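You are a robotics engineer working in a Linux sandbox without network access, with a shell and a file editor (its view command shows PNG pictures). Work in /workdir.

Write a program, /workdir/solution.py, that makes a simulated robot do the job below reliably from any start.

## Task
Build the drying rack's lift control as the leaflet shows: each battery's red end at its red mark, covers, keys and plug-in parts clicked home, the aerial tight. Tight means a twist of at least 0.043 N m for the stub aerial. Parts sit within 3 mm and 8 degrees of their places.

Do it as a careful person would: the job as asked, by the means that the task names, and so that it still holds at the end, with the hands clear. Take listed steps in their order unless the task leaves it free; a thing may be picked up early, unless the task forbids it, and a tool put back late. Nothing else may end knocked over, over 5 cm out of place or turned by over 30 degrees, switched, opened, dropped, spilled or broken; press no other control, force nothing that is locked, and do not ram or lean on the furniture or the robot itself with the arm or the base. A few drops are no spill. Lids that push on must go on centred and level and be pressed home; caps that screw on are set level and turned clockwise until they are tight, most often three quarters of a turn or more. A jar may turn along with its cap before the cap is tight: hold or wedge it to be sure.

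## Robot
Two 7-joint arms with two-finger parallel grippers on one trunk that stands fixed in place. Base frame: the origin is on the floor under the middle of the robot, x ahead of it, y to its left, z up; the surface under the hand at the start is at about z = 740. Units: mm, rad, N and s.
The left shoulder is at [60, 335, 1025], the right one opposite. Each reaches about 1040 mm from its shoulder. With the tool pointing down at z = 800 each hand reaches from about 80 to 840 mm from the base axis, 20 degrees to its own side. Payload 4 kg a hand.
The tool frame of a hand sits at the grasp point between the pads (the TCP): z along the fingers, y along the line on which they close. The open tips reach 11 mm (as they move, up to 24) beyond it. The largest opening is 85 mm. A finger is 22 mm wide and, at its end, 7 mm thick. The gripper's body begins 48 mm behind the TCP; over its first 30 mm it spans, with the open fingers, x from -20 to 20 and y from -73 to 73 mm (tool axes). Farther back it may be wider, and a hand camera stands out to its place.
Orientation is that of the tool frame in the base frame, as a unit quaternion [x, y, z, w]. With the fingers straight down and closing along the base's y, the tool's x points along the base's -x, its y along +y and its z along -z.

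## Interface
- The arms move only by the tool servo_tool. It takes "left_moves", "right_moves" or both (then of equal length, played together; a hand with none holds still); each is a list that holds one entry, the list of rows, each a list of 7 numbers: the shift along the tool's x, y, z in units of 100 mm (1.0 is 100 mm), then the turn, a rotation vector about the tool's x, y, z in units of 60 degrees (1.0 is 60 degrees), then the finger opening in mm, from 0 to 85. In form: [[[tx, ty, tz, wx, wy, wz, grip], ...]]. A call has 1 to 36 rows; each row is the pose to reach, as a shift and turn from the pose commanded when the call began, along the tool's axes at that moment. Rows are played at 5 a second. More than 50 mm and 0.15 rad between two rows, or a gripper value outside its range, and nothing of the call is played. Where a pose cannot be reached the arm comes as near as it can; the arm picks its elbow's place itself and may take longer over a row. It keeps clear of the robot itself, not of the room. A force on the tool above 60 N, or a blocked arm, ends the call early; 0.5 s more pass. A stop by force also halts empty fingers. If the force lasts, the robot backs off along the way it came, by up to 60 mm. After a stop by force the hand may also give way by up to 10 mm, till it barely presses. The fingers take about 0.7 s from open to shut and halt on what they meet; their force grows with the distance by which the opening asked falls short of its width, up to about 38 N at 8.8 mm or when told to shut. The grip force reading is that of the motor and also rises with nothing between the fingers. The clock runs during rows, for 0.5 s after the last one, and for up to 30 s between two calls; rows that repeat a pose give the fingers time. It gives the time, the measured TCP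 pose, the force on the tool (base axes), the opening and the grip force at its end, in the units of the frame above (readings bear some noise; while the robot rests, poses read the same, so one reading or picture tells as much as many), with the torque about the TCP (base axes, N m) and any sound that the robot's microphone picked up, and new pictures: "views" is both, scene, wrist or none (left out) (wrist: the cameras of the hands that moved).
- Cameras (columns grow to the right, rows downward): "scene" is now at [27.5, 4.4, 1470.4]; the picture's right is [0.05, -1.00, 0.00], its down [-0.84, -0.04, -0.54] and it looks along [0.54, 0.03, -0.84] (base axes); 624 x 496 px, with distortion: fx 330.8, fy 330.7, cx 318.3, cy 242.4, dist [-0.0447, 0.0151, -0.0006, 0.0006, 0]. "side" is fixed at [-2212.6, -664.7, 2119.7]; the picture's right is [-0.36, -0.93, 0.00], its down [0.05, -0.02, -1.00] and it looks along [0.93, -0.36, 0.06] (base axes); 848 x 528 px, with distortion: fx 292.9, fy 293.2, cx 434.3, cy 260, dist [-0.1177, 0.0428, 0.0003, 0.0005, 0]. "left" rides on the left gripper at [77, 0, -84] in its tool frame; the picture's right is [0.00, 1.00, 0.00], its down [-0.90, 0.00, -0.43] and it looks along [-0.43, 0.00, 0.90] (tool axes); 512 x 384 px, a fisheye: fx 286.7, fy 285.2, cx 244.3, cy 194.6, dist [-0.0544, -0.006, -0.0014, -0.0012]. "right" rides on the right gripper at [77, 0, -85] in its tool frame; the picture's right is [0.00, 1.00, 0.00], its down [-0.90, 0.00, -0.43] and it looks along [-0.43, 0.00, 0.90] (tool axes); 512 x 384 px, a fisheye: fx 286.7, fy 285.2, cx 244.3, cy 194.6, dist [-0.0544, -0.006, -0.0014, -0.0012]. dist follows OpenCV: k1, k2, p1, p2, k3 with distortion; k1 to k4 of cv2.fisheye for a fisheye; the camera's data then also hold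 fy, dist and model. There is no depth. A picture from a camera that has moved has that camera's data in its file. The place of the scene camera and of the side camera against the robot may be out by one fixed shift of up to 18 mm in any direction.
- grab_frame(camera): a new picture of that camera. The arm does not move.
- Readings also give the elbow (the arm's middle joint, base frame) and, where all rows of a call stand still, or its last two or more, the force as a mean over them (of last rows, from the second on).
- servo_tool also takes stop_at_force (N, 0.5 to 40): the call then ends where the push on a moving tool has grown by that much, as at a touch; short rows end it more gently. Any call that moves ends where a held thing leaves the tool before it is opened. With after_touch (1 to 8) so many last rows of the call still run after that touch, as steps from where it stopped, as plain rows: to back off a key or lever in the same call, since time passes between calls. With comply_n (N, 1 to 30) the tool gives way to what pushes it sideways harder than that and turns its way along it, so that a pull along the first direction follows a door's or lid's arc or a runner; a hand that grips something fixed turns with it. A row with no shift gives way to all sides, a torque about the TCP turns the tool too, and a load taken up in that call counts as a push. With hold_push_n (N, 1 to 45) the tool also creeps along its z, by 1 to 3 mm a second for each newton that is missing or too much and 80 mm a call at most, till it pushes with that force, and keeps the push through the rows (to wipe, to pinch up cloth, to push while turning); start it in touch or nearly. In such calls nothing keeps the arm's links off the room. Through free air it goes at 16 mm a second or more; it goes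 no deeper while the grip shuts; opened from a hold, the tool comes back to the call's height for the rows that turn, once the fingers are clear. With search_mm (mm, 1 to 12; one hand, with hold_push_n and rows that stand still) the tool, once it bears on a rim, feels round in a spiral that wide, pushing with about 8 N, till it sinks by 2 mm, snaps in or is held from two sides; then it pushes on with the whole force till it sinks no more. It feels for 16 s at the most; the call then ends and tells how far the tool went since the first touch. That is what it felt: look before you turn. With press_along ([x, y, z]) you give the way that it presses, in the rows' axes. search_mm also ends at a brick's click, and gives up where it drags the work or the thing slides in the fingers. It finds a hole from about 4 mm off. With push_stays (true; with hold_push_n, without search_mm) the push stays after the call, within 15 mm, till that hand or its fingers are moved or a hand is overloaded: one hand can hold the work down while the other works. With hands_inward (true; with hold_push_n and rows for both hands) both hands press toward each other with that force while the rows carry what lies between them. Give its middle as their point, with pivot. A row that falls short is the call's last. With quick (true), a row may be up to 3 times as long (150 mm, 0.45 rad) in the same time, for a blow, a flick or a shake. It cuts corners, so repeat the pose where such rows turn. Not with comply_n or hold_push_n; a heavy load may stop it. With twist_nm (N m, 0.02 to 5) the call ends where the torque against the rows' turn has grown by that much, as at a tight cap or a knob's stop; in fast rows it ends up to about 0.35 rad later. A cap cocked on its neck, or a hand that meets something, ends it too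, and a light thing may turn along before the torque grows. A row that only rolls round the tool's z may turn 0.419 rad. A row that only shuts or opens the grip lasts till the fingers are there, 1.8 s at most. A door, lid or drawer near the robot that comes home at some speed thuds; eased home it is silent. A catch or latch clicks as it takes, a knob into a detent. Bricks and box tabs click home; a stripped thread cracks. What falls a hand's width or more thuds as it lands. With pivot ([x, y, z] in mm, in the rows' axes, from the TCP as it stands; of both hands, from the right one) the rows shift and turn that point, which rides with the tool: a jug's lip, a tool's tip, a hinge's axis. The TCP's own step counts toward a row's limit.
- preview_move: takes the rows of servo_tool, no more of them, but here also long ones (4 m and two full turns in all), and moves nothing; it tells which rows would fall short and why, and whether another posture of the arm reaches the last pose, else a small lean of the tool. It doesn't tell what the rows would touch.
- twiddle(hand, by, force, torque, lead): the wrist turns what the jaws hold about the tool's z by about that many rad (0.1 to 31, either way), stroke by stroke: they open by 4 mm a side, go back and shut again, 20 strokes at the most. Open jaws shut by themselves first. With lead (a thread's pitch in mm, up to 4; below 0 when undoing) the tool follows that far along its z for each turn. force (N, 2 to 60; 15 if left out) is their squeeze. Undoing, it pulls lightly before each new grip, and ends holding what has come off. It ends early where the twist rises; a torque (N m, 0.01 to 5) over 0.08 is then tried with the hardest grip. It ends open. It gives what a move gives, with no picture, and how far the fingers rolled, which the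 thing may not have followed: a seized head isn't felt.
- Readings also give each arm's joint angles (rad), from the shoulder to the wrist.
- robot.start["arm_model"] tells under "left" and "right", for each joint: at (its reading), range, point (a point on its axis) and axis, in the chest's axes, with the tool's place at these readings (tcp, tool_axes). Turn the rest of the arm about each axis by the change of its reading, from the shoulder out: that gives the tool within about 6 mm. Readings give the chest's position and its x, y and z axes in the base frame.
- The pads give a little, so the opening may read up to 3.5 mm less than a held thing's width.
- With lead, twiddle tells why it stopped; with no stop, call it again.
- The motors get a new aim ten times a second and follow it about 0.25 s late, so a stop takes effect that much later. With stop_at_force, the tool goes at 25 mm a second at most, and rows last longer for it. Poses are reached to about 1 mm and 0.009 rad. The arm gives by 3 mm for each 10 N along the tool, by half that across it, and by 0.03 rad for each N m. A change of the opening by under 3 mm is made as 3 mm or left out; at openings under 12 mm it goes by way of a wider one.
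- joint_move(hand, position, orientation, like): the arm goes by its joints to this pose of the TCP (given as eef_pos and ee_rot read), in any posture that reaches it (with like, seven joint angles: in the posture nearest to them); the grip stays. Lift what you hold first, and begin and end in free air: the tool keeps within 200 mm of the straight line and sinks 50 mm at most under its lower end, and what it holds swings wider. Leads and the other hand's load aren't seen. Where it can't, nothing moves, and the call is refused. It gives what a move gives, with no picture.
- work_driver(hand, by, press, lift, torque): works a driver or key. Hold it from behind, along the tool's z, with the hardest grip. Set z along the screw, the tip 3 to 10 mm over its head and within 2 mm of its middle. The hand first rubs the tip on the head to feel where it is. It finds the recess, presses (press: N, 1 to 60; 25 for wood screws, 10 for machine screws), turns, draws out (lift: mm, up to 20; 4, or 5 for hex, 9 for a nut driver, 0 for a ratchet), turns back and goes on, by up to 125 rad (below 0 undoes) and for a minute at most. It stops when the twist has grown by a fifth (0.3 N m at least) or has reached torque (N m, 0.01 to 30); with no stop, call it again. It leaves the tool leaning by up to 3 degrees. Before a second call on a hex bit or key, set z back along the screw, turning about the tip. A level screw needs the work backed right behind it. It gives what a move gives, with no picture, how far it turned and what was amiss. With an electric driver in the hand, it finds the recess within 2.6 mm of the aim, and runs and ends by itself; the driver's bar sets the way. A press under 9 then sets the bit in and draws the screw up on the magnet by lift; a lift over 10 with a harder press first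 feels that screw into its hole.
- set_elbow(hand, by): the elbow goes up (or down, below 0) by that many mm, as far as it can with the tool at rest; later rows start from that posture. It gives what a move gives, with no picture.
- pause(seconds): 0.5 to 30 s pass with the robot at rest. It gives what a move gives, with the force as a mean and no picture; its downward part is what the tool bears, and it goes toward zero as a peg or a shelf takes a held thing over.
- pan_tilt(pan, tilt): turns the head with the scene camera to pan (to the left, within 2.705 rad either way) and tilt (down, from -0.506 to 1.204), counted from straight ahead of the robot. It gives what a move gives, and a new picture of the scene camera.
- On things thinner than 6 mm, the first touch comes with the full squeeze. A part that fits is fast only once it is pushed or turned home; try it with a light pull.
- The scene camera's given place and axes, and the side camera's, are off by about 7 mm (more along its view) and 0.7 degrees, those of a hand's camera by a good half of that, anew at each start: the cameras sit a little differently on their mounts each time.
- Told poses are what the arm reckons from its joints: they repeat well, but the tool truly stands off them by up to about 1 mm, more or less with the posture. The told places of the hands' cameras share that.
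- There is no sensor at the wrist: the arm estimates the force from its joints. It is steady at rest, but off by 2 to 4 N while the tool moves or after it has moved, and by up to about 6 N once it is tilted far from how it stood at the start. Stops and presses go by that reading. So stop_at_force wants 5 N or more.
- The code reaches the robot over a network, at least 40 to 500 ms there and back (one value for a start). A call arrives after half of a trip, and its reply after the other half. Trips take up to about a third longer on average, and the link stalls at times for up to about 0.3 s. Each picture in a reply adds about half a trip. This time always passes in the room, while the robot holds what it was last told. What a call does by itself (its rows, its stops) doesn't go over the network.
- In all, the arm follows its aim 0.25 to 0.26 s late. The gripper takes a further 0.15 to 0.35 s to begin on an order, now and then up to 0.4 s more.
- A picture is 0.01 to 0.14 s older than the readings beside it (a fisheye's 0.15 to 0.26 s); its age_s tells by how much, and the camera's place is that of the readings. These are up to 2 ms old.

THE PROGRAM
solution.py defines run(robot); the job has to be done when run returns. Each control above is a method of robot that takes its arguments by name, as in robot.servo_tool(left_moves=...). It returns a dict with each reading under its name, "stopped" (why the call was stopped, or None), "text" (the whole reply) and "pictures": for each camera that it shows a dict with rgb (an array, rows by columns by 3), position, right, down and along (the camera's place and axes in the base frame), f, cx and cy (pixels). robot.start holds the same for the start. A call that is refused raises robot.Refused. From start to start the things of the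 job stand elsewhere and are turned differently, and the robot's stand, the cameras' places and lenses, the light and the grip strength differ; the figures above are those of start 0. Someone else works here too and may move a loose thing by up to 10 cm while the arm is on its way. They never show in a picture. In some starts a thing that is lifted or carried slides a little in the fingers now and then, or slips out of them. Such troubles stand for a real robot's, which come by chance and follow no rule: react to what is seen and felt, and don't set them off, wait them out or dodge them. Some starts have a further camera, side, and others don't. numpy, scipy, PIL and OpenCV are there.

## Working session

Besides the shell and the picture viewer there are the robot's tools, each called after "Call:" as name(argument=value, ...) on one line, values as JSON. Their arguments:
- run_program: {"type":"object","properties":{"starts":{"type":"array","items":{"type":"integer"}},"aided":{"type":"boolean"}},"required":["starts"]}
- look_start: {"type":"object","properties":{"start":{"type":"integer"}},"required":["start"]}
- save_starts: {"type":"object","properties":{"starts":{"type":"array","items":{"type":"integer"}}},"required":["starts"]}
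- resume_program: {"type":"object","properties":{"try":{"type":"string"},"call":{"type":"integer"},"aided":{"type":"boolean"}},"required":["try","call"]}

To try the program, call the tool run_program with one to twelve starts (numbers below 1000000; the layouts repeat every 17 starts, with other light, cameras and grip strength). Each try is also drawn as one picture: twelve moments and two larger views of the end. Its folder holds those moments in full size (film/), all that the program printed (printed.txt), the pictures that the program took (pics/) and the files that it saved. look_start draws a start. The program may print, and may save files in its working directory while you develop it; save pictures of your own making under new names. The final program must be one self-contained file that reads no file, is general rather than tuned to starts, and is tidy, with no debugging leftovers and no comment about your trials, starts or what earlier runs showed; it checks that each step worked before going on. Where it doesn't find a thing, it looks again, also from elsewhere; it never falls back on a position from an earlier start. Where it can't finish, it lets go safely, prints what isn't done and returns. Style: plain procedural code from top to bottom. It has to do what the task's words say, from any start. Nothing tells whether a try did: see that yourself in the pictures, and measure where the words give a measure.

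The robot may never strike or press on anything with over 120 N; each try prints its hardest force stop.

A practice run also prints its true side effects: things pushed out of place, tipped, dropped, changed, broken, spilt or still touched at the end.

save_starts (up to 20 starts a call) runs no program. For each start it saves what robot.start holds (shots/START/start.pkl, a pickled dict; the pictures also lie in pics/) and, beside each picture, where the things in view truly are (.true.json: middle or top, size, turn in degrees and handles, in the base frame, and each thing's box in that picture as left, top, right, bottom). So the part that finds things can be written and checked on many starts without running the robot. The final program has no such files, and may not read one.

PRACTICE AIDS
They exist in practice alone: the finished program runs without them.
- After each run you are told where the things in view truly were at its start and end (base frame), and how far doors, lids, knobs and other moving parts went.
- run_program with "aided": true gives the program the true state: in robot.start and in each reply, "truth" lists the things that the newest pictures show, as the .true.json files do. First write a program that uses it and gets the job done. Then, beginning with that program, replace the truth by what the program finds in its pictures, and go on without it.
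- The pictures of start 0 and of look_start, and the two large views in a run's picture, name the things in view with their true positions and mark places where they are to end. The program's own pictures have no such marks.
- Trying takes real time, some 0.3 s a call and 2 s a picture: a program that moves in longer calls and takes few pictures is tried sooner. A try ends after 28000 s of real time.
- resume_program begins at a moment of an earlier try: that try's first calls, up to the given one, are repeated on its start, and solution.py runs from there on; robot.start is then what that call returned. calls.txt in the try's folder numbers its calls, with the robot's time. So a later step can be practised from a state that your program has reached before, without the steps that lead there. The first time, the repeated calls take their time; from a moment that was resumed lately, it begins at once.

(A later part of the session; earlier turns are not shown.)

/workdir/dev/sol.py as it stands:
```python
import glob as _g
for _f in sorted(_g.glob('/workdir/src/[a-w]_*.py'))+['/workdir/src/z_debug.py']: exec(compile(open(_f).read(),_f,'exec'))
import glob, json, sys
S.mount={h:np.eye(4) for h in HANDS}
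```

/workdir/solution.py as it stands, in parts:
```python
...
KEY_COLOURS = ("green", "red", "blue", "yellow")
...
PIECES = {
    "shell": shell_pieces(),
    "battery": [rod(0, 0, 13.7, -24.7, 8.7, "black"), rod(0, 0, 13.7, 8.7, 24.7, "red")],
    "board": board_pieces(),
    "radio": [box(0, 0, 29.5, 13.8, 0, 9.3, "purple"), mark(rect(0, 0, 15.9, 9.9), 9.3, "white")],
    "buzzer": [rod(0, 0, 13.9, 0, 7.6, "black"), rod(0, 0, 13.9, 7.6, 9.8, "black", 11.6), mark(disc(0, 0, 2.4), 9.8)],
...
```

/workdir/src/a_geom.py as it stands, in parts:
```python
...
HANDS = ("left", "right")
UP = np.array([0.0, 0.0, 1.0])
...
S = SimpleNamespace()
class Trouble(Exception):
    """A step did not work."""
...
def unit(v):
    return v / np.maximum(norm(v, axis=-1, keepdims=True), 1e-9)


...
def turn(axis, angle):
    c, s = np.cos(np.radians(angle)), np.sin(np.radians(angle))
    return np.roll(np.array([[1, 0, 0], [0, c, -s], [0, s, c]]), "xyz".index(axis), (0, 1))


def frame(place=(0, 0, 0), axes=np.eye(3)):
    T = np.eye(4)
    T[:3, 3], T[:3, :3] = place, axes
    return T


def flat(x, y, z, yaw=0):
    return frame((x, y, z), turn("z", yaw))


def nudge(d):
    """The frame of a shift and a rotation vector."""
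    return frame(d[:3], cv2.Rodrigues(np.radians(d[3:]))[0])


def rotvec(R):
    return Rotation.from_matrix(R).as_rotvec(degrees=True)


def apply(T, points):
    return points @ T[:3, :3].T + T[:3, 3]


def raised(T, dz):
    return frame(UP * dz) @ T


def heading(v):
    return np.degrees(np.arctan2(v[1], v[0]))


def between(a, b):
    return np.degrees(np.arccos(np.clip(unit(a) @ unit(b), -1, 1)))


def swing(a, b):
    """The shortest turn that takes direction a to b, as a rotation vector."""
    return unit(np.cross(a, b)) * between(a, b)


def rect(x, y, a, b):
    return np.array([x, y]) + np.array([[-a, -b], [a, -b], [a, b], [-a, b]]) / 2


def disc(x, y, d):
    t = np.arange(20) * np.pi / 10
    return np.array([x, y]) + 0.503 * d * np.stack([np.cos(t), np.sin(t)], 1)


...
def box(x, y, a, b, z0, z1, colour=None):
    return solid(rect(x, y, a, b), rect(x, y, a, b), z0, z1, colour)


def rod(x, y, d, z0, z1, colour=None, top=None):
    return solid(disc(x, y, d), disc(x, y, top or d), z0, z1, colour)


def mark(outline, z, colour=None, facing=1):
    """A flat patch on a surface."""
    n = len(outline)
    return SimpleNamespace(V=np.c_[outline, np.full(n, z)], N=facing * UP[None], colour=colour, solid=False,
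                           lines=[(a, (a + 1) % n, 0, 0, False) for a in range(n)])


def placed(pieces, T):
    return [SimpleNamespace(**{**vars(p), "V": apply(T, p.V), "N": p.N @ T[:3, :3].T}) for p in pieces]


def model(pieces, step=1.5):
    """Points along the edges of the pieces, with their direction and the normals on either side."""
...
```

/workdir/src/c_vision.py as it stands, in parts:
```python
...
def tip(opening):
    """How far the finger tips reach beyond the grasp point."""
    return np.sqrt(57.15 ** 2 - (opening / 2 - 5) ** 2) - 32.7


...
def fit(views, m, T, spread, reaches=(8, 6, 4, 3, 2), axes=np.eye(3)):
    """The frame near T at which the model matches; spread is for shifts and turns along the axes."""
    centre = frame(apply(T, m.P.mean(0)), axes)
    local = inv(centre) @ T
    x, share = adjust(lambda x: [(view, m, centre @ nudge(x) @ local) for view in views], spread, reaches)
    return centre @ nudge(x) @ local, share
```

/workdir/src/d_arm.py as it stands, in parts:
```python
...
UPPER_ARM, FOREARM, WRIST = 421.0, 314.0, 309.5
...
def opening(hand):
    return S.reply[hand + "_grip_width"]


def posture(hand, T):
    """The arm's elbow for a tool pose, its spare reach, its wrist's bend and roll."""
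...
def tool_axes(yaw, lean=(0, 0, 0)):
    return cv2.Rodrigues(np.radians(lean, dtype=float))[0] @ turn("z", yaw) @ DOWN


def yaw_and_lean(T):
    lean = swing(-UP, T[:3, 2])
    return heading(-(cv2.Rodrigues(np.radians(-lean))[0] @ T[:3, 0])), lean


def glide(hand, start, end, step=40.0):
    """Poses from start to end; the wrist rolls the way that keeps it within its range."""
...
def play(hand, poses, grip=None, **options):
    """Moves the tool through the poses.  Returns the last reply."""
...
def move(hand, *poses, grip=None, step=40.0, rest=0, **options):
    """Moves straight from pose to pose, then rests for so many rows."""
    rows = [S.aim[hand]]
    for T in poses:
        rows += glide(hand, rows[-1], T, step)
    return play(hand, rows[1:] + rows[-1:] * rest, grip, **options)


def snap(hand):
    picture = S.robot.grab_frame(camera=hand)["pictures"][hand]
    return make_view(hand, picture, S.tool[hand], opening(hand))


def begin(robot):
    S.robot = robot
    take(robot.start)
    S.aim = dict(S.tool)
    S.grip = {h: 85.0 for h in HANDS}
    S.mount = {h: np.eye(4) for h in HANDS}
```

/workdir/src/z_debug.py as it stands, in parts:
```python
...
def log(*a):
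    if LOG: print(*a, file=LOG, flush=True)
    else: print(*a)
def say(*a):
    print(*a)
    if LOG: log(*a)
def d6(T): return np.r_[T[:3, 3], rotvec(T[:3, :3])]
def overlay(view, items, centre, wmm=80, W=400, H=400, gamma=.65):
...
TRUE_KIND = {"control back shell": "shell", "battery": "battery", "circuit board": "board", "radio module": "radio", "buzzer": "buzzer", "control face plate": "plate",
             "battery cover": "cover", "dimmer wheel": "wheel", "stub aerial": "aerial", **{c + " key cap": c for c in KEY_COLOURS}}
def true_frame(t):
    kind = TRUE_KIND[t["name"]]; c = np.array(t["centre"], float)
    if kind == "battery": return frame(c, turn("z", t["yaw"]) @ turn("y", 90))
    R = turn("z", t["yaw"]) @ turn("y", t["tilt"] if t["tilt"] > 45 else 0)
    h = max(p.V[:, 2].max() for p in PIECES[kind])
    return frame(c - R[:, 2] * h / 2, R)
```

View /tmp/a.png

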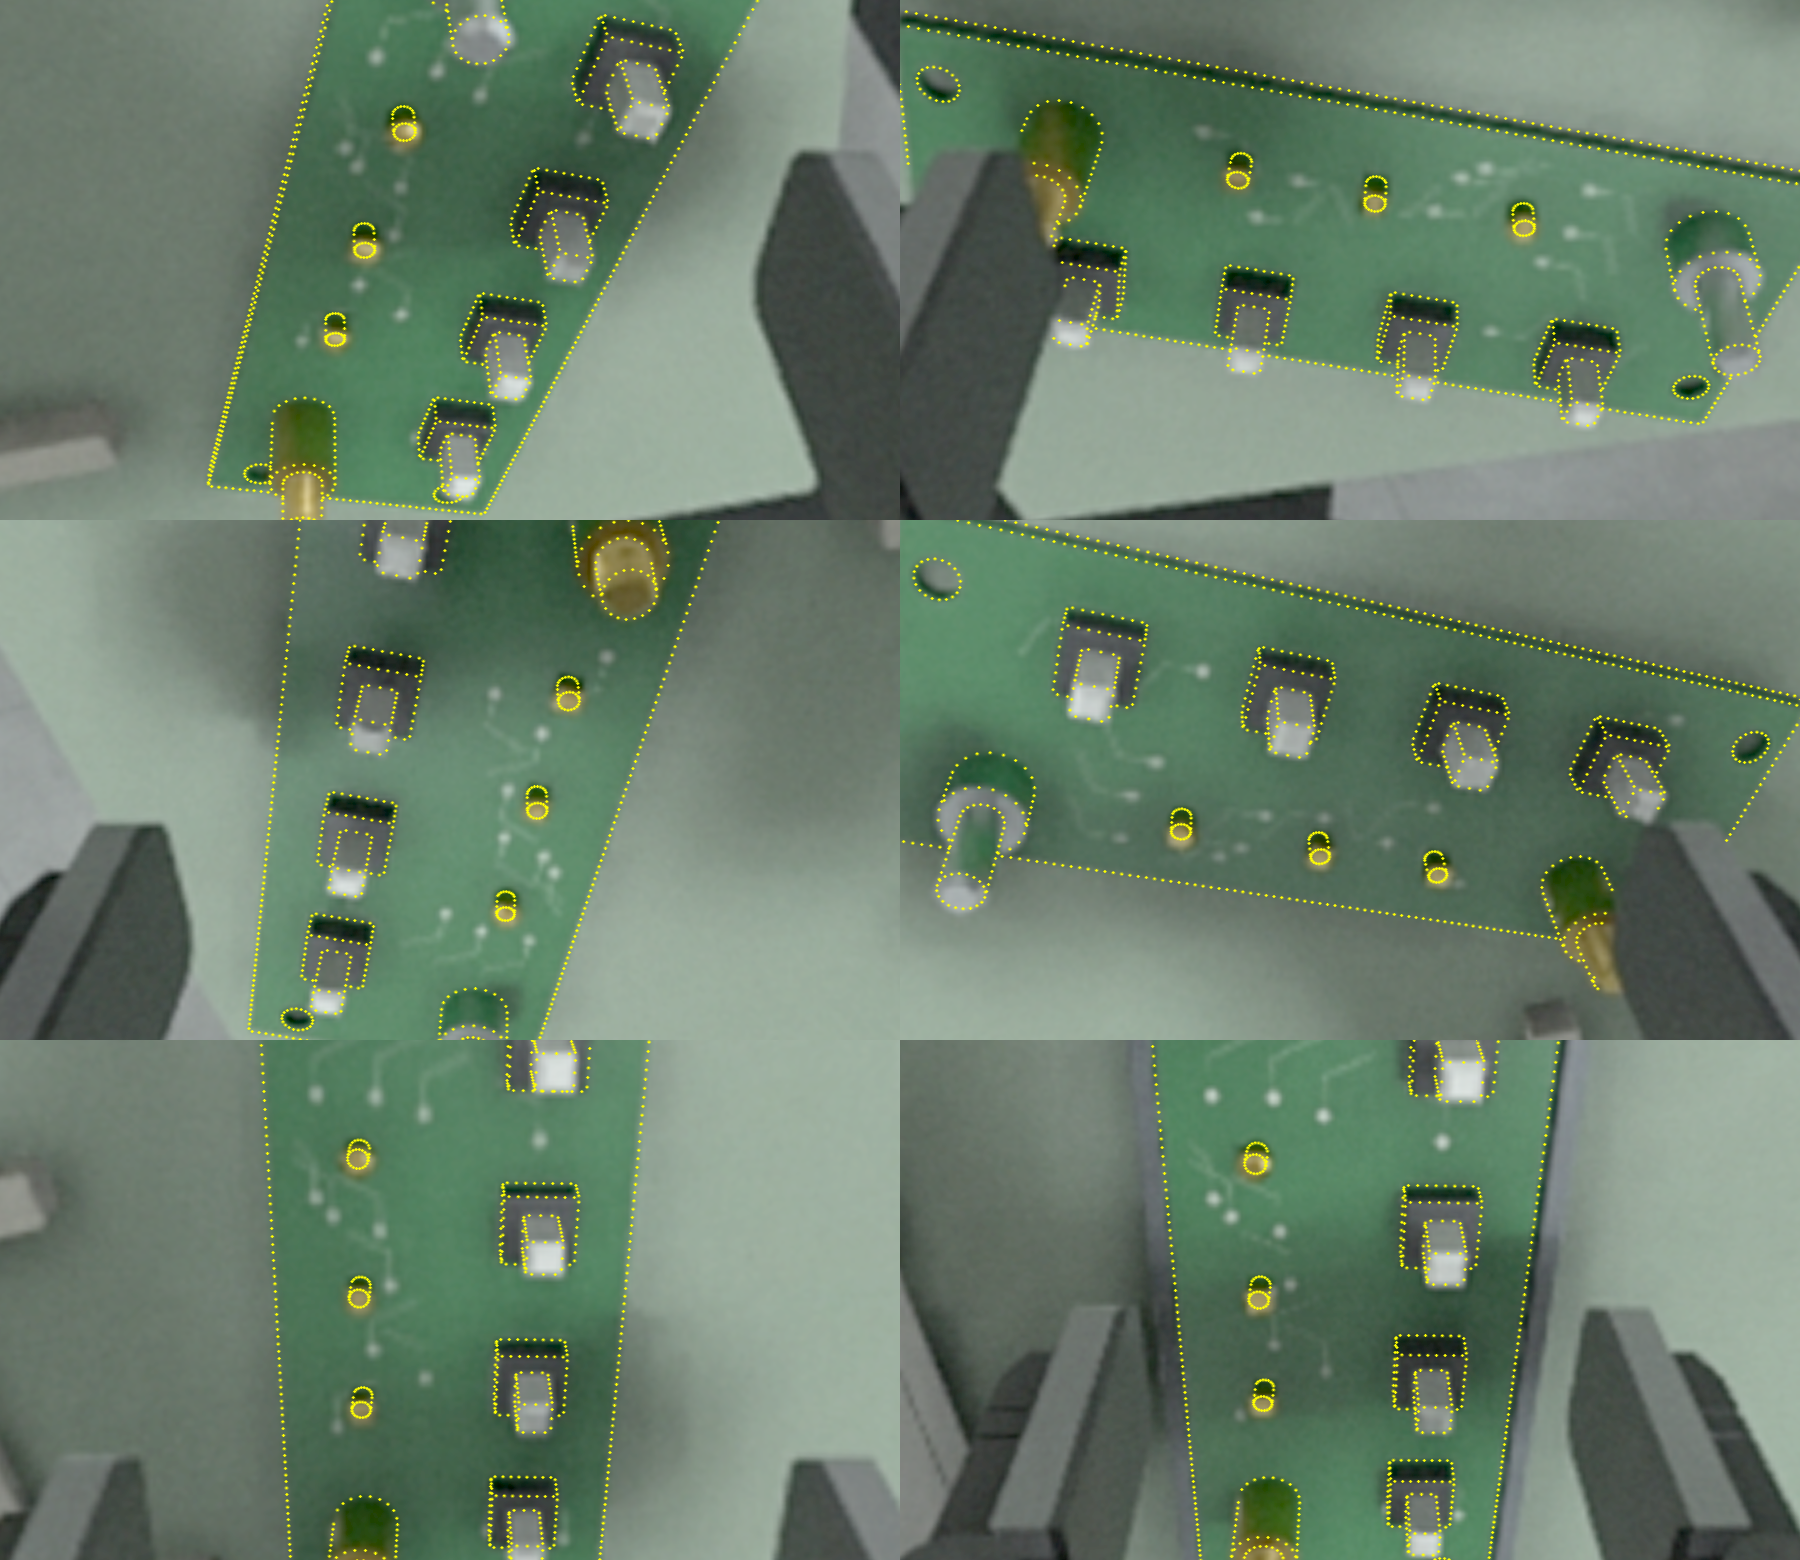

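```bash
cd /workdir; cat > src/b_parts.py <<'E'

# ---------------------------------------------------------------- the parts
# Each part's z points up as it is built in, from its lower face.  A battery's
# z runs from its middle to its red end.

BAY_X, SLOT_Y = -65.5, 12.5
KEY_X, KEY_Y = {"green": -36, "red": -12, "blue": 12, "yellow": 36}, -11.5
BOARD_X = 35.5


def shell_pieces():
    floor = box(0, 0, 200, 58, 0, 4, "grey")
    floor.lines = []
    pieces = [floor, box(-30.2, 0, 2.8, 52, 4, 10, "grey")]
    for k in (-1, 1):
        y = k * SLOT_Y
        pieces += [box(0, k * 27.5, 200, 3, 0, 10, "grey"), box(k * 98.5, 0, 3, 52, 0, 10, "grey")]
        for j in (-1, 1):
            pieces += [box(BAY_X + j * 27.1, y, 1.8, 7.7, 4, 17, "grey"),
                       box(BAY_X + j * 14.1, y, 5.7, 20, 4, 8, "grey"),
                       mark(rect(BAY_X + j * 5.05, y, 10.1, 13.1), 4.3, "red" if j == k else "white")]
            pieces += [box(BAY_X + j * 17.1, y + i * 9.1, 5.7, 2.8, 4, 15.3, "grey") for i in (-1, 1)]
    for x, y in ((-56.2, 16.6), (-56.2, -16.6), (56.2, -16.6)):
        pieces += [rod(BOARD_X + x, y, 9, 4, 10, "grey"), rod(BOARD_X + x, y, 4.1, 10, 16.1, "grey")]
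    return pieces + [rod(BOARD_X + 56.2, 16.6, 9, 4, 10, "grey"), rod(BOARD_X, 0, 9, 4, 10, "grey")]


def board_pieces():
    pieces = [box(0, 0, 122, 49, 0, 3, "board")]
    for x in KEY_X.values():
        pieces += [box(x, KEY_Y, 9.8, 9.8, 3, 7.8, "black"), box(x, KEY_Y, 4.5, 4.5, 7.8, 16.1, "white")]
    pieces += [mark(disc(x, y, 5.3), 3) for x, y in ((-56.2, 16.6), (-56.2, -16.6), (56.2, -16.6))]
    pieces += [rod(x, 12.5, 2.8, 3, 7) for x in (-17, 1, 21)]
    return pieces + [rod(-40, 12.5, 9.8, 3, 15.8, "brass"), rod(-40, 12.5, 6, 15.8, 24.5, "brass"),
                     rod(47, 12.5, 11, 3, 11), rod(47, 12.5, 5.6, 11, 24.7)]


def plate_pieces():
    pieces = [box(0, 0, 129.8, 58, 0, 17.5, "white"),
              mark(disc(-40, 12.5, 12.2), 17.5, "black"), mark(disc(47, 12.5, 8.8), 17.5, "black")]
    for colour, x in KEY_X.items():
        pieces += [mark(rect(x, KEY_Y, 18, 18), 17.5, "black"), mark(rect(x, -24.5, 15.5, 4.2), 17.5, colour)]
    return pieces


def part(pieces, seats=(), lows=(), entry=0.0, centre=None):
    """seats: its frames in the shell; lows: finger tip heights over its lower side;
    entry: the height over the seat at which it meets its pins."""
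    corners, body = np.vstack([p.V for p in pieces]), pieces[0].V
    size = np.ptp(body, axis=0)
    return SimpleNamespace(pieces=pieces, model=model(pieces, 2.5 if size.max() > 60 else 1.2), seats=seats,
                           lows=lows, entry=entry, round=len(body) > 8, size=size, body=body,
                           centre=body.mean(0) if centre is None else np.array(centre),
                           low=corners.min(0), high=corners.max(0))


def seats(x, y, z, ways):
    return [flat(x, y, z, yaw) for yaw in np.arange(ways) * 360 / ways]


PARTS = {
    "shell": part(shell_pieces()),
    "battery": part([rod(0, 0, 13.8, -24.7, 8.7, "black"), rod(0, 0, 13.8, 8.7, 24.7, "red")],
                    [flat(BAY_X, SLOT_Y * k, 15, 90 - 90 * k) @ frame(axes=turn("x", spin) @ turn("y", 90))
                     for k in (1, -1) for spin in (0, -12, 12)], (4,), 7, centre=(0, 0, 0)),
    "board": part(board_pieces(), seats(BOARD_X, 0, 10, 1), (0.8,), 6),
    "radio": part([box(0, 0, 29.6, 13.8, 0, 9.4, "purple"), mark(rect(0, 0, 15.9, 9.9), 9.4, "white")],
                  seats(BOARD_X - 8, 12.5, 13, 2), (2.5,), 6),
    "buzzer": part([rod(0, 0, 13.9, 0, 7.7, "black"), rod(0, 0, 13.9, 7.7, 9.9, "black", 11.6), mark(disc(0, 0, 2.4), 9.9)],
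                   seats(BOARD_X + 21, 12.5, 13, 12), (2.5,), 6),
    "cover": part([box(0, 0, 69, 58, 0, 17.5, "white")], seats(BAY_X, 0, 10, 2), (6,), 7),
    "plate": part(plate_pieces(), seats(BOARD_X - 0.2, 0, 10, 1), (6,), 10),
    "aerial": part([rod(0, 0, 18.2, 0, 16.5, "grey"), rod(0, 0, 18.2, 16.5, 22.3, "grey", 9.8),
                    rod(0, 0, 9.8, 22.3, 47.4, "grey", 8.4)], seats(BOARD_X - 40, 12.5, 28, 12), (3,), 8, centre=(0, 0, 10.5)),
    "wheel": part([rod(0, 0, 19.8, 0, 14.4, "black")], seats(BOARD_X + 47, 12.5, 28, 12), (4,), 7),
    **{colour: part([box(0, 0, 15.8, 15.8, 0, 20.8, colour), mark(rect(0, 0, 5.1, 5.1), 0, "black", -1)],
                    seats(BOARD_X + x, KEY_Y, 18, 4), (2.5, 11.5), 9) for colour, x in KEY_X.items()},
}


def thing(kind, T):
    return SimpleNamespace(kind=kind, T=T, pieces=PARTS[kind].pieces, model=PARTS[kind].model)

E
cat > src/e_plan.py <<'E'

# ---------------------------------------------------------------- room for the hand

def hand_balls(width):
    """Balls (x, y, z, radius) that fill the hand; those of its body carry a margin."""
    h, z = width / 2, tip(width)
    rods = [((0, 0, -92), (0, 0, -WRIST), 50), ((80, 0, -98), (40, 0, -115), 25), ((-42, -8, -100), (-42, 8, -100), 27)]
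    for s in (-1, 1):
        rods += [((x, s * (h + 3.4), z - 3.4), (x, s * (h + 3.4), z - 22), 3.4) for x in (-7.6, -2.5, 2.5, 7.6)]
        rods += [((x, s * (h + 9.5), z - 10), (x, s * (h + 9.5), z - 34), 4) for x in (-5, 0, 5)]
        rods += [((x, s * (h + 15), z - 48), (x, s * 56, -78), 15) for x in (-7, 7)]
        rods += [((50, s * 26, -156), (20, s * 26, -156), 30)]
    return np.array([[*p, r] for a, b, r in rods for p in np.linspace(a, b, int(norm(np.subtract(a, b)) / (1.2 * r)) + 2)])


def part_balls(kind):
    p = PARTS[kind]
    spans = [np.linspace(a + 3, b - 3, int((b - a) / 11) + 2) for a, b in zip(p.low, p.high)]
    return np.array([[*point, 3] for point in product(*spans)])


def block(T, corners):
    """The box round corners that are given in the frame T."""
    low, high = np.min(corners, 0), np.max(corners, 0)
    return inv(T @ frame((low + high) / 2)), (high - low) / 2


def obstacles(but=None):
    blocks = S.fixtures + [block(t.T, p.V) for t in S.things if t is not but for p in t.pieces if p.solid]
    return [np.array(column) for column in zip(*blocks)]


def gap(balls, T, blocks):
    """The least distance between the blocks and balls that are given in the frame T."""
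    frames, halves = blocks
    local = frames @ T
    near = norm(np.maximum(np.abs(local[:, :3, 3]) - halves, 0), axis=1)
    local, halves = local[near < max(near.min() + 1, 230)], halves[near < max(near.min() + 1, 230)]
    q = np.abs(local[:, :3, :3] @ balls[:, :3].T + local[:, :3, 3:]) - halves[:, :, None]
    return (np.sqrt((np.maximum(q, 0) ** 2).sum(1)) + np.minimum(q.max(1), 0) - balls[:, 3]).min()


def height(balls, T):
    return (apply(T, balls[:, :3])[:, 2] - balls[:, 3]).min() - S.table


def ease(hand, T):
    """How far the arm stays within its limits and off the wall; 6 is comfortable, below 0 won't do."""
    arm = posture(hand, T)
    wall = S.wall - apply(inv(S.desk), np.array([arm.elbow, arm.wrist]))[:, 1].max()
    return min((arm.spare - 6) / 3, (arm.span - 300) / 8, (110 - arm.bend) / 2, (155 - abs(arm.roll - 180)) / 4,
               (wall - 100) / 8)


def worry(room):
    return np.inf if room < -0.5 else max(6 - room, 0) ** 2 / 3


# ---------------------------------------------------------------- planning

def upright(item):
    return abs(item.T[2, 2]) < 0.5 if item.kind == "battery" else item.T[2, 2] > 0.9


def grasps(item, leans):
    """Ways to take the thing: tool frame, width and cost."""
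    p, axes = PARTS[item.kind], item.T[:3, :3]
    k = np.argmax(np.abs(axes[2]))
    up = axes[:, k] * np.sign(axes[2, k])
    if not p.round:
        sides = [(s * axes[:, j], p.size[j]) for j in range(3) for s in (-1, 1) if j != k and p.size[j] < 72]
    elif k == 2:
        sides = [(axes @ turn("z", a)[:, 0], p.size[0]) for a in range(0, 360, 30)]
    else:
        up = unit(UP - axes[:, 2] * axes[2, 2])
        sides = [(s * np.cross(up, axes[:, 2]), p.size[0]) for s in (-1, 1)]
    centre = apply(item.T, p.centre)
    under = centre + up * ((apply(item.T, p.body) - centre) @ up).min()
    shifts = (0, -15, 15) if p.size.max() > 60 else (0,)
    for (y, width), lean, low, shift in product(sides, leans, p.lows, shifts):
        z = -nudge(np.r_[0, 0, 0, y * lean])[:3, :3] @ up
        across = z - up * (z @ up)
        knuckle = under + up * (low + 3.4 + 7.6 * norm(across)) - 3.4 * across + shift * np.cross(y, up)
        G = frame(knuckle - z * (tip(width) - 3.4), np.c_[np.cross(y, z), y, z])
        yield G, width, abs(lean) / 6 + abs(shift) / 4 + low / 8 + width / 10


def plans(item, targets, leans, hands=HANDS):
    """Ways to bring the thing to one of the targets (frame, cost), best first."""
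    blocks, found = obstacles(item), []
    for G, width, cost in grasps(item, leans):
        held = inv(G) @ item.T
        ends = [(T, T @ inv(held), extra) for T, extra in targets if (T @ inv(held))[2, 2] < -0.5]
        shut, loose = hand_balls(width), hand_balls(width + 4)
        ends = [end for end in ends if height(shut, end[1]) > 0.3]
        picks = [(hand, worry(min(ease(hand, G), ease(hand, raised(G, HOVER))))) for hand in hands]
        if not ends or height(shut, G) < 0.3 or min(c for _, c in picks) == np.inf:
            continue
        tight, spare = min((worry(gap(hand_balls(width + s), G, blocks)) + (12 - s) / 2, s) for s in (6, 12))
        for (hand, strain), (T, P, extra) in product(picks, ends):
            total = cost + extra + tight + strain + (hand != S.hand)
            total += sum(max(A[1, 3] * (-1 if hand == "left" else 1), 0) / 60 for A in (G, P))
            if total < np.inf:
                total += worry(min(ease(hand, P), ease(hand, raised(P, HOVER))))
            if total < np.inf:
                total += worry(gap(loose, P, blocks))
            if total < np.inf:
                found.append(SimpleNamespace(cost=total, hand=hand, grasp=G, width=width, wide=width + spare, target=T))
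    return sorted(found, key=lambda plan: plan.cost)


def rests(item, axes):
    """Free places on the table, with the thing's axes as given but for a turn about the vertical."""
    balls, blocks, p = part_balls(item.kind), obstacles(item), PARTS[item.kind]
    z = S.table - min((piece.V @ axes[2]).min() for piece in p.pieces)
    spots = [apply(S.desk, np.array([x, y, 0])) for x in range(-400, 401, 20) for y in range(40, 260, 20)]
    spots = [s for s in spots if on_table(s, 30 + p.size.max() / 2)]
    shell = S.shell.T[:3, 3]
    cost = [norm(s - shell) / 150 + norm(s - item.T[:3, 3]) / 300 + max(norm(s[:2]) - 520, 0) / 30
            + worry(gap(np.array([[0, 0, 0, p.size.min() / 2]]), frame(s + UP * 8), blocks) / 7 - 1.5) for s in spots]
    chosen = []
    for k in np.argsort(cost):
        if len(chosen) < 5 and cost[k] < np.inf and all(norm(spots[k] - spots[j]) > 50 for j in chosen):
            chosen.append(k)
    frames = [(frame((*spots[k][:2], z), turn("z", yaw) @ axes), cost[k]) for k in chosen for yaw in range(0, 360, 30)]
    return [(T, c) for T, c in frames if gap(balls, T, blocks) > 8]


def next_move(item, depth=2):
    """The next transfer on the thing's way to its seat: straight there, or to a rest on the table."""
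    if upright(item):
        ways = plans(item, [(S.shell.T @ seat, between(seat[:3, 0], -UP) / 4 if item.kind == "battery" else 0)
                            for seat in free_seats(item.kind)], (0, -10, 10, -20, 20))
        if ways or not depth:
            return ways and SimpleNamespace(**vars(ways[0]), final=True)
    level = levelled(item)
    lies = [level] if depth > 1 or upright(item) else []
    if not upright(item) and depth:
        lies.insert(0, np.eye(3) if level[2, 2] > -0.5 else turn("x", 90))
    for axes in lies:
        leans = (0, -18, 18, -35, 35, -48, 48) if axes is level else (-35, 35, -45, 45)
        tried = []
        for way in plans(item, rests(item, axes), leans):
            if len(tried) < 10 and not any(T is way.target for T in tried):
                tried.append(way.target)
                then, item.T = item.T, way.target
                onward = next_move(item, depth - 1)
                item.T = then
                if onward:
                    return SimpleNamespace(**vars(way), final=False)
    return None


def levelled(item):
    """The thing's axes as it would lie on a bare table."""
    axes = item.T[:3, :3]
    if PARTS[item.kind].round and abs(axes[2, 2]) < 0.7:
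        return turn("z", heading(axes[:, 2])) @ turn("y", 99 if item.kind == "aerial" else 90)
    k = np.argmax(np.abs(axes[2]))
    return nudge(np.r_[0, 0, 0, swing(axes[:, k] * np.sign(axes[2, k]), UP)])[:3, :3] @ axes


def free_seats(kind):
    return [seat for seat in PARTS[kind].seats if all(norm(seat[:3, 3] - taken) > 1 for taken in S.taken)]


def on_table(point, margin):
    x, y, _ = apply(inv(S.desk), point)
    return y > margin and S.ends[0] + margin < x < S.ends[1] - margin


def travel(hand, goal, grip=None, load=None):
    """Takes the hand, and its load, over everything to the goal and lets it settle."""
    start, blocks = S.aim[hand], obstacles(load)
    balls = hand_balls(max(opening(hand), grip or 0))
    if load:
        cargo = part_balls(load.kind)
        balls = np.vstack([balls, np.c_[apply(S.held, cargo[:, :3]), cargo[:, 3]]])
    best = None
    for out, lift in product((0, 60, 140), (0, 25, 55, 100)):
        z = max(start[2, 3], goal[2, 3]) + lift
        ends = [raised(T, z - T[2, 3]) for T in (start, goal)]
        path = glide(hand, *ends, step=25)
        path = [frame(-S.desk[:3, 1] * out * np.sin(np.pi * (k + 1) / len(path))) @ T for k, T in enumerate(path)]
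        room = min(min(gap(balls, T, blocks) - 4, height(balls, T) - 4, ease(hand, T) + 4) for T in ends[:1] + path)
        if best is None or room > best[0] + 1:
            best = room, glide(hand, start, ends[0]) + path + glide(hand, ends[1], goal)
        if room > 4:
            break
    if best[0] < -4:
        raise Trouble("no free way for the %s hand" % hand)
    play(hand, best[1] + [goal] * 2, grip)
    if norm(S.tool[hand][:3, 3] - goal[:3, 3]) > 3:
        move(hand, goal, rest=2)
    if norm(S.tool[hand][:3, 3] - goal[:3, 3]) > 6:
        raise Trouble("the %s hand did not get there" % hand)


def park(hand):
    side = 1 if hand == "left" else -1
    homes = [frame((x, y * side, S.table + 230), tool_axes(yaw))
             for x, y, yaw in product((300, 340), (260, 340), range(0, 360, 45))]
    travel(hand, min(homes, key=lambda T: worry(ease(hand, T)) + (T[0, 3] - side * T[1, 3]) / 40
                     + between(T[:3, 0], S.aim[hand][:3, 0]) / 90))


def use(hand):
    """Makes this the working hand; the other one gets out of the way."""
    if S.hand != hand:
        park("left" if hand == "right" else "right")
    S.hand = hand

E
sed -i 's/^CAMERA_AT = .*/HOVER = 45.0/' src/d_arm.py
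cat > src/h_job.py <<'E'

# ---------------------------------------------------------------- handling

def heard(reply, sound):
    return any(sound in line for line in reply["text"].split("\n") if line.startswith("heard"))


def lower(hand, goal, force, step=2.0):
    """Lowers the tool toward the goal until it meets that force.  Returns the reply."""
    reply = move(hand, goal, step=step, stop_at_force=force)
    if reply["stopped"]:
        S.aim[hand] = raised(goal, S.tool[hand][2, 3] - goal[2, 3])
    return reply


def let_go(hand, width, lift):
    move(hand, S.aim[hand], grip=width + 4.5, rest=3)
    S.held = None
    move(hand, raised(S.aim[hand], lift), step=12)


def pick(item, way):
    """Looks at the thing from above its grasp, takes it and lifts it."""
    hand = way.hand
    use(hand)
    travel(hand, raised(way.grasp, HOVER), grip=way.wide)
    before = item.T
    if not relocate(snap(hand), item):
        raise Trouble("the %s is not where it was" % item.kind)
    if norm(item.T[:3, 3] - before[:3, 3]) > 6:
        raise Trouble("the %s has moved" % item.kind)
    goal = min((G for G, _, _ in grasps(item, way.leans)),
               key=lambda G: norm(G - item.T @ inv(before) @ way.grasp) + norm(rotvec(G[:3, :3].T @ way.grasp[:3, :3])))
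    move(hand, raised(goal, 22), step=15)
    if lower(hand, goal, 12, step=4)["stopped"] and S.tool[hand][2, 3] > goal[2, 3] + 2:
        move(hand, raised(goal, HOVER), step=15)
        raise Trouble("the fingers met something at the %s" % item.kind)
    move(hand, S.aim[hand], grip=0, rest=5)
    if abs(opening(hand) - way.width) > 2.5:
        let_go(hand, way.wide - 4.5, HOVER)
        raise Trouble("the fingers missed the %s" % item.kind)
    held = inv(S.tool[hand]) @ item.T
    held = nudge(np.r_[0, 0, 0, swing(apply(held, np.zeros(3)) * 0 + held[:3, :3] @ item.T[:3, :3].T @ goal[:3, 1], np.array([0, 1.0, 0]))]) @ held
    held[1, 3] -= apply(held, PARTS[item.kind].centre)[1]
    S.held = held
    move(hand, raised(S.aim[hand], 30), step=10)


def lay_down(item, way):
    hand, goal = way.hand, way.target @ inv(S.held)
    travel(hand, raised(goal, 30), load=item)
    check_hold(snap(hand), item, way)
    goal = way.target @ inv(S.held)
    move(hand, raised(goal, 8), step=10)
    lower(hand, raised(goal, -4), 6, step=1.5)
    item.T = raised(S.tool[hand] @ S.held, 0)
    log("laid", d6(inv(way.target) @ item.T))
    item.T = frame((*item.T[:2, 3], way.target[2, 3]), way.target[:3, :3])
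    let_go(hand, way.width + 6, HOVER + 10)


def check_hold(view, item, way):
    if abs(opening(view.hand) - way.width) > 2.5:
        raise Trouble("the %s slipped out" % item.kind)
    T, share = fit([view], item.model, view.tool @ S.held, [1, .3, .4, .5, 1, .5], (6, 4, 3, 2), view.tool[:3, :3])
    held = inv(view.tool) @ T
    log("hold", item.kind, d6(held @ inv(S.held)), apply(held, PARTS[item.kind].centre) - apply(S.held, PARTS[item.kind].centre), share)
    S.held = held
    view.screens = view.screens + placed(item.pieces, T)


def engage(item, way, seat):
    """Sets the held part on its seat; where it meets a rim it tries the likeliest spot next."""
    hand, entry = way.hand, PARTS[item.kind].entry
    goal = S.shell.T @ seat @ inv(S.held)
    grid = np.stack(np.meshgrid(*[np.arange(-3, 3.1, 0.25)] * 2), -1)
    belief = np.exp(-norm(grid, axis=2) / 0.6)
    for _ in range(16):
        aim = frame((*grid[np.unravel_index(cv2.GaussianBlur(belief, (0, 0), 2).argmax(), belief.shape)], 0)) @ goal
        move(hand, raised(aim, entry + 3), step=6)
        lower(hand, raised(aim, -8), 8, step=1.5)
        miss = S.tool[hand][:3, 3] - goal[:3, 3]
        log("engage", item.kind, aim[:2, 3] - goal[:2, 3], miss, heard(S.reply, "snap"))
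        if miss[2] < entry - 2 or heard(S.reply, "snap"):
            return goal
        belief *= 1 - 0.85 * np.exp(-(norm(grid - miss[:2], axis=2) / 0.7) ** 4)
        move(hand, raised(S.aim[hand], 3))
    raise Trouble("the %s does not go in" % item.kind)


def press(hand, goal, forces, until_click):
    for force in forces:
        if until_click and heard(S.reply, "snap"):
            break
        lower(hand, raised(S.aim[hand], -10 - force), force, step=2)
        log("press", force, S.tool[hand][:3, 3] - goal[:3, 3], heard(S.reply, "snap"))
    return heard(S.reply, "snap")


def insert(item, way):
    hand, kind = way.hand, item.kind
    seat = inv(S.shell.T) @ way.target
    travel(hand, raised(way.target @ inv(S.held), PARTS[kind].entry + 22), load=item)
    view = snap(hand)
    check_hold(view, item, way)
    if not relocate(view, S.shell):
        raise Trouble("the shell is not where it was")
    cv2.imwrite("over_%s_%d.jpg" % (kind, S.robot.n), overlay(view, [(S.shell.model, S.shell.T)], way.target[:3, 3], 170, 800, 600))
    goal = engage(item, way, seat)
    if kind == "aerial":
        raise SystemExit
    if kind in ("battery", "board"):
        press(hand, goal, (25,), False)
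    elif not press(hand, goal, (18, 30, 40), True):
        say("NO CLICK", kind)
    let_go(hand, way.width, 40)
    S.things.remove(item)
    S.taken.append(seat[:3, 3])
    S.shell.pieces = S.shell.pieces + placed(item.pieces, seat)
    S.shell.model = model(S.shell.pieces, 2.5)


def build_in(kind):
    item = next(t for t in S.things if t.kind == kind)
    for _ in range(4):
        t0 = time.time(); way = next_move(item)
        say(kind, way and (way.hand, way.final, round(way.cost, 1), d6(way.grasp)[:3], *yaw_and_lean(way.grasp), d6(way.target)), round(time.time() - t0, 1))
        pick(item, way)
        if way.final:
            return insert(item, way)
        lay_down(item, way)

E
python3 - <<'E'
s=open('/workdir/src/e_plan.py').read()
s=s.replace("wide=width + spare, target=T))","wide=width + spare, target=T, leans=leans))")
open('/workdir/src/e_plan.py','w').write(s)
s=open('/workdir/src/z_debug.py').read()
s=s.replace("for c in KEY_COLOURS","for c in KEY_X").replace('h = max(p.V[:, 2].max() for p in PIECES[kind])','h = PARTS[kind].high[2]')
s+='''
def from_truth(truth):
    S.table = 740.; S.things = []; S.fixtures = []; S.taken = []; S.hand = None; S.held = None; seen = set()
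    for t in truth:
        key = (t["name"], tuple(t["centre"]))
        if key in seen: continue
        seen.add(key)
        if t["name"] in TRUE_KIND:
            it = thing(TRUE_KIND[t["name"]], true_frame(t)); S.things.append(it)
            if it.kind == "shell": S.shell = it
        elif t["name"] == "control leaflet":
            F = flat(*t["centre"][:2], 740, t["yaw"]); S.desk = F @ frame((0, -63 - 290, 0)); S.wall = 290 + 126; S.ends = (-260, 600)
            S.fixtures += [block(F @ frame((0, -63, 0), turn("x", -23)), [[-1000, -6, 0], [1000, 100, 330]]), block(F, [[-1500, 55, -500], [1500, 300, 1500]])]
        elif "leaflet" not in t["name"]:
            S.fixtures.append(block(flat(*t["centre"], t["yaw"]), [-np.array(t["size"]) / 2, np.array(t["size"]) / 2]))
    for it in S.things:
        if it.kind != "battery" and it.T[2, 2] > .99 and abs(it.T[2, 3] - 740) < 1.5: it.T[2, 3] = 740
'''
open('/workdir/src/z_debug.py','w').write(s)
E
cat > dev/t4.py <<'E'
from sol import *
def load(s):
    d=pickle.load(open('/workdir/shots/%d/start.pkl'%s,'rb'))
    class R: start=d
    begin(R); tr=[]
    for c in ('scene','left','right'): tr+=json.load(open(f'/workdir/shots/{s}/pics/000_{c}.true.json'))['things']
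    from_truth(tr)
if __name__=='__main__':
  for s in map(int,sys.argv[1:]):
    try: load(s); S.desk; S.shell
    except AttributeError: print(s,'incomplete'); continue
    print('start',s)
    for kind in ("battery","battery","board","buzzer","radio","cover","plate","aerial","wheel","green","yellow","red","blue"):
        L=[t for t in S.things if t.kind==kind]
        if not L: print('  missing',kind); continue
        item=L[0]; out=[]
        for k in range(4):
            t0=time.time(); way=next_move(item)
            if not way: out.append('NONE %.1fs'%(time.time()-t0)); break
            out.append('%s c%.0f lean%.0f %.1fs'%(way.hand[0],way.cost,norm(yaw_and_lean(way.grasp)[1]),time.time()-t0)); S.hand=way.hand
            if way.final: break
            item.T=way.target
        print('  ',kind,out)
        seat=inv(S.shell.T)@way.target if way else free_seats(kind)[0]
        S.things.remove(item); S.taken.append(seat[:3,3]); S.shell.pieces=S.shell.pieces+placed(item.pieces,seat)
E
cd dev; python3 t4.py 0 13
```

```text
start 0
   battery ['l c7 lean0 0.0s']
   battery ['NONE 8.8s']
   board ['l c11 lean0 0.1s']
   buzzer ['l c6 lean0 0.4s']
   radio ['r c16 lean20 0.1s']
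   cover ['r c10 lean10 0.1s']
   plate ['NONE 10.8s']Traceback (most recent call last):
  File "/workdir/dev/t4.py", line 24, in <module>
    seat=inv(S.shell.T)@way.target if way else free_seats(kind)[0]
                                               ~~~~~~~~~~~~~~~~^^^
IndexError: list index out of range
```

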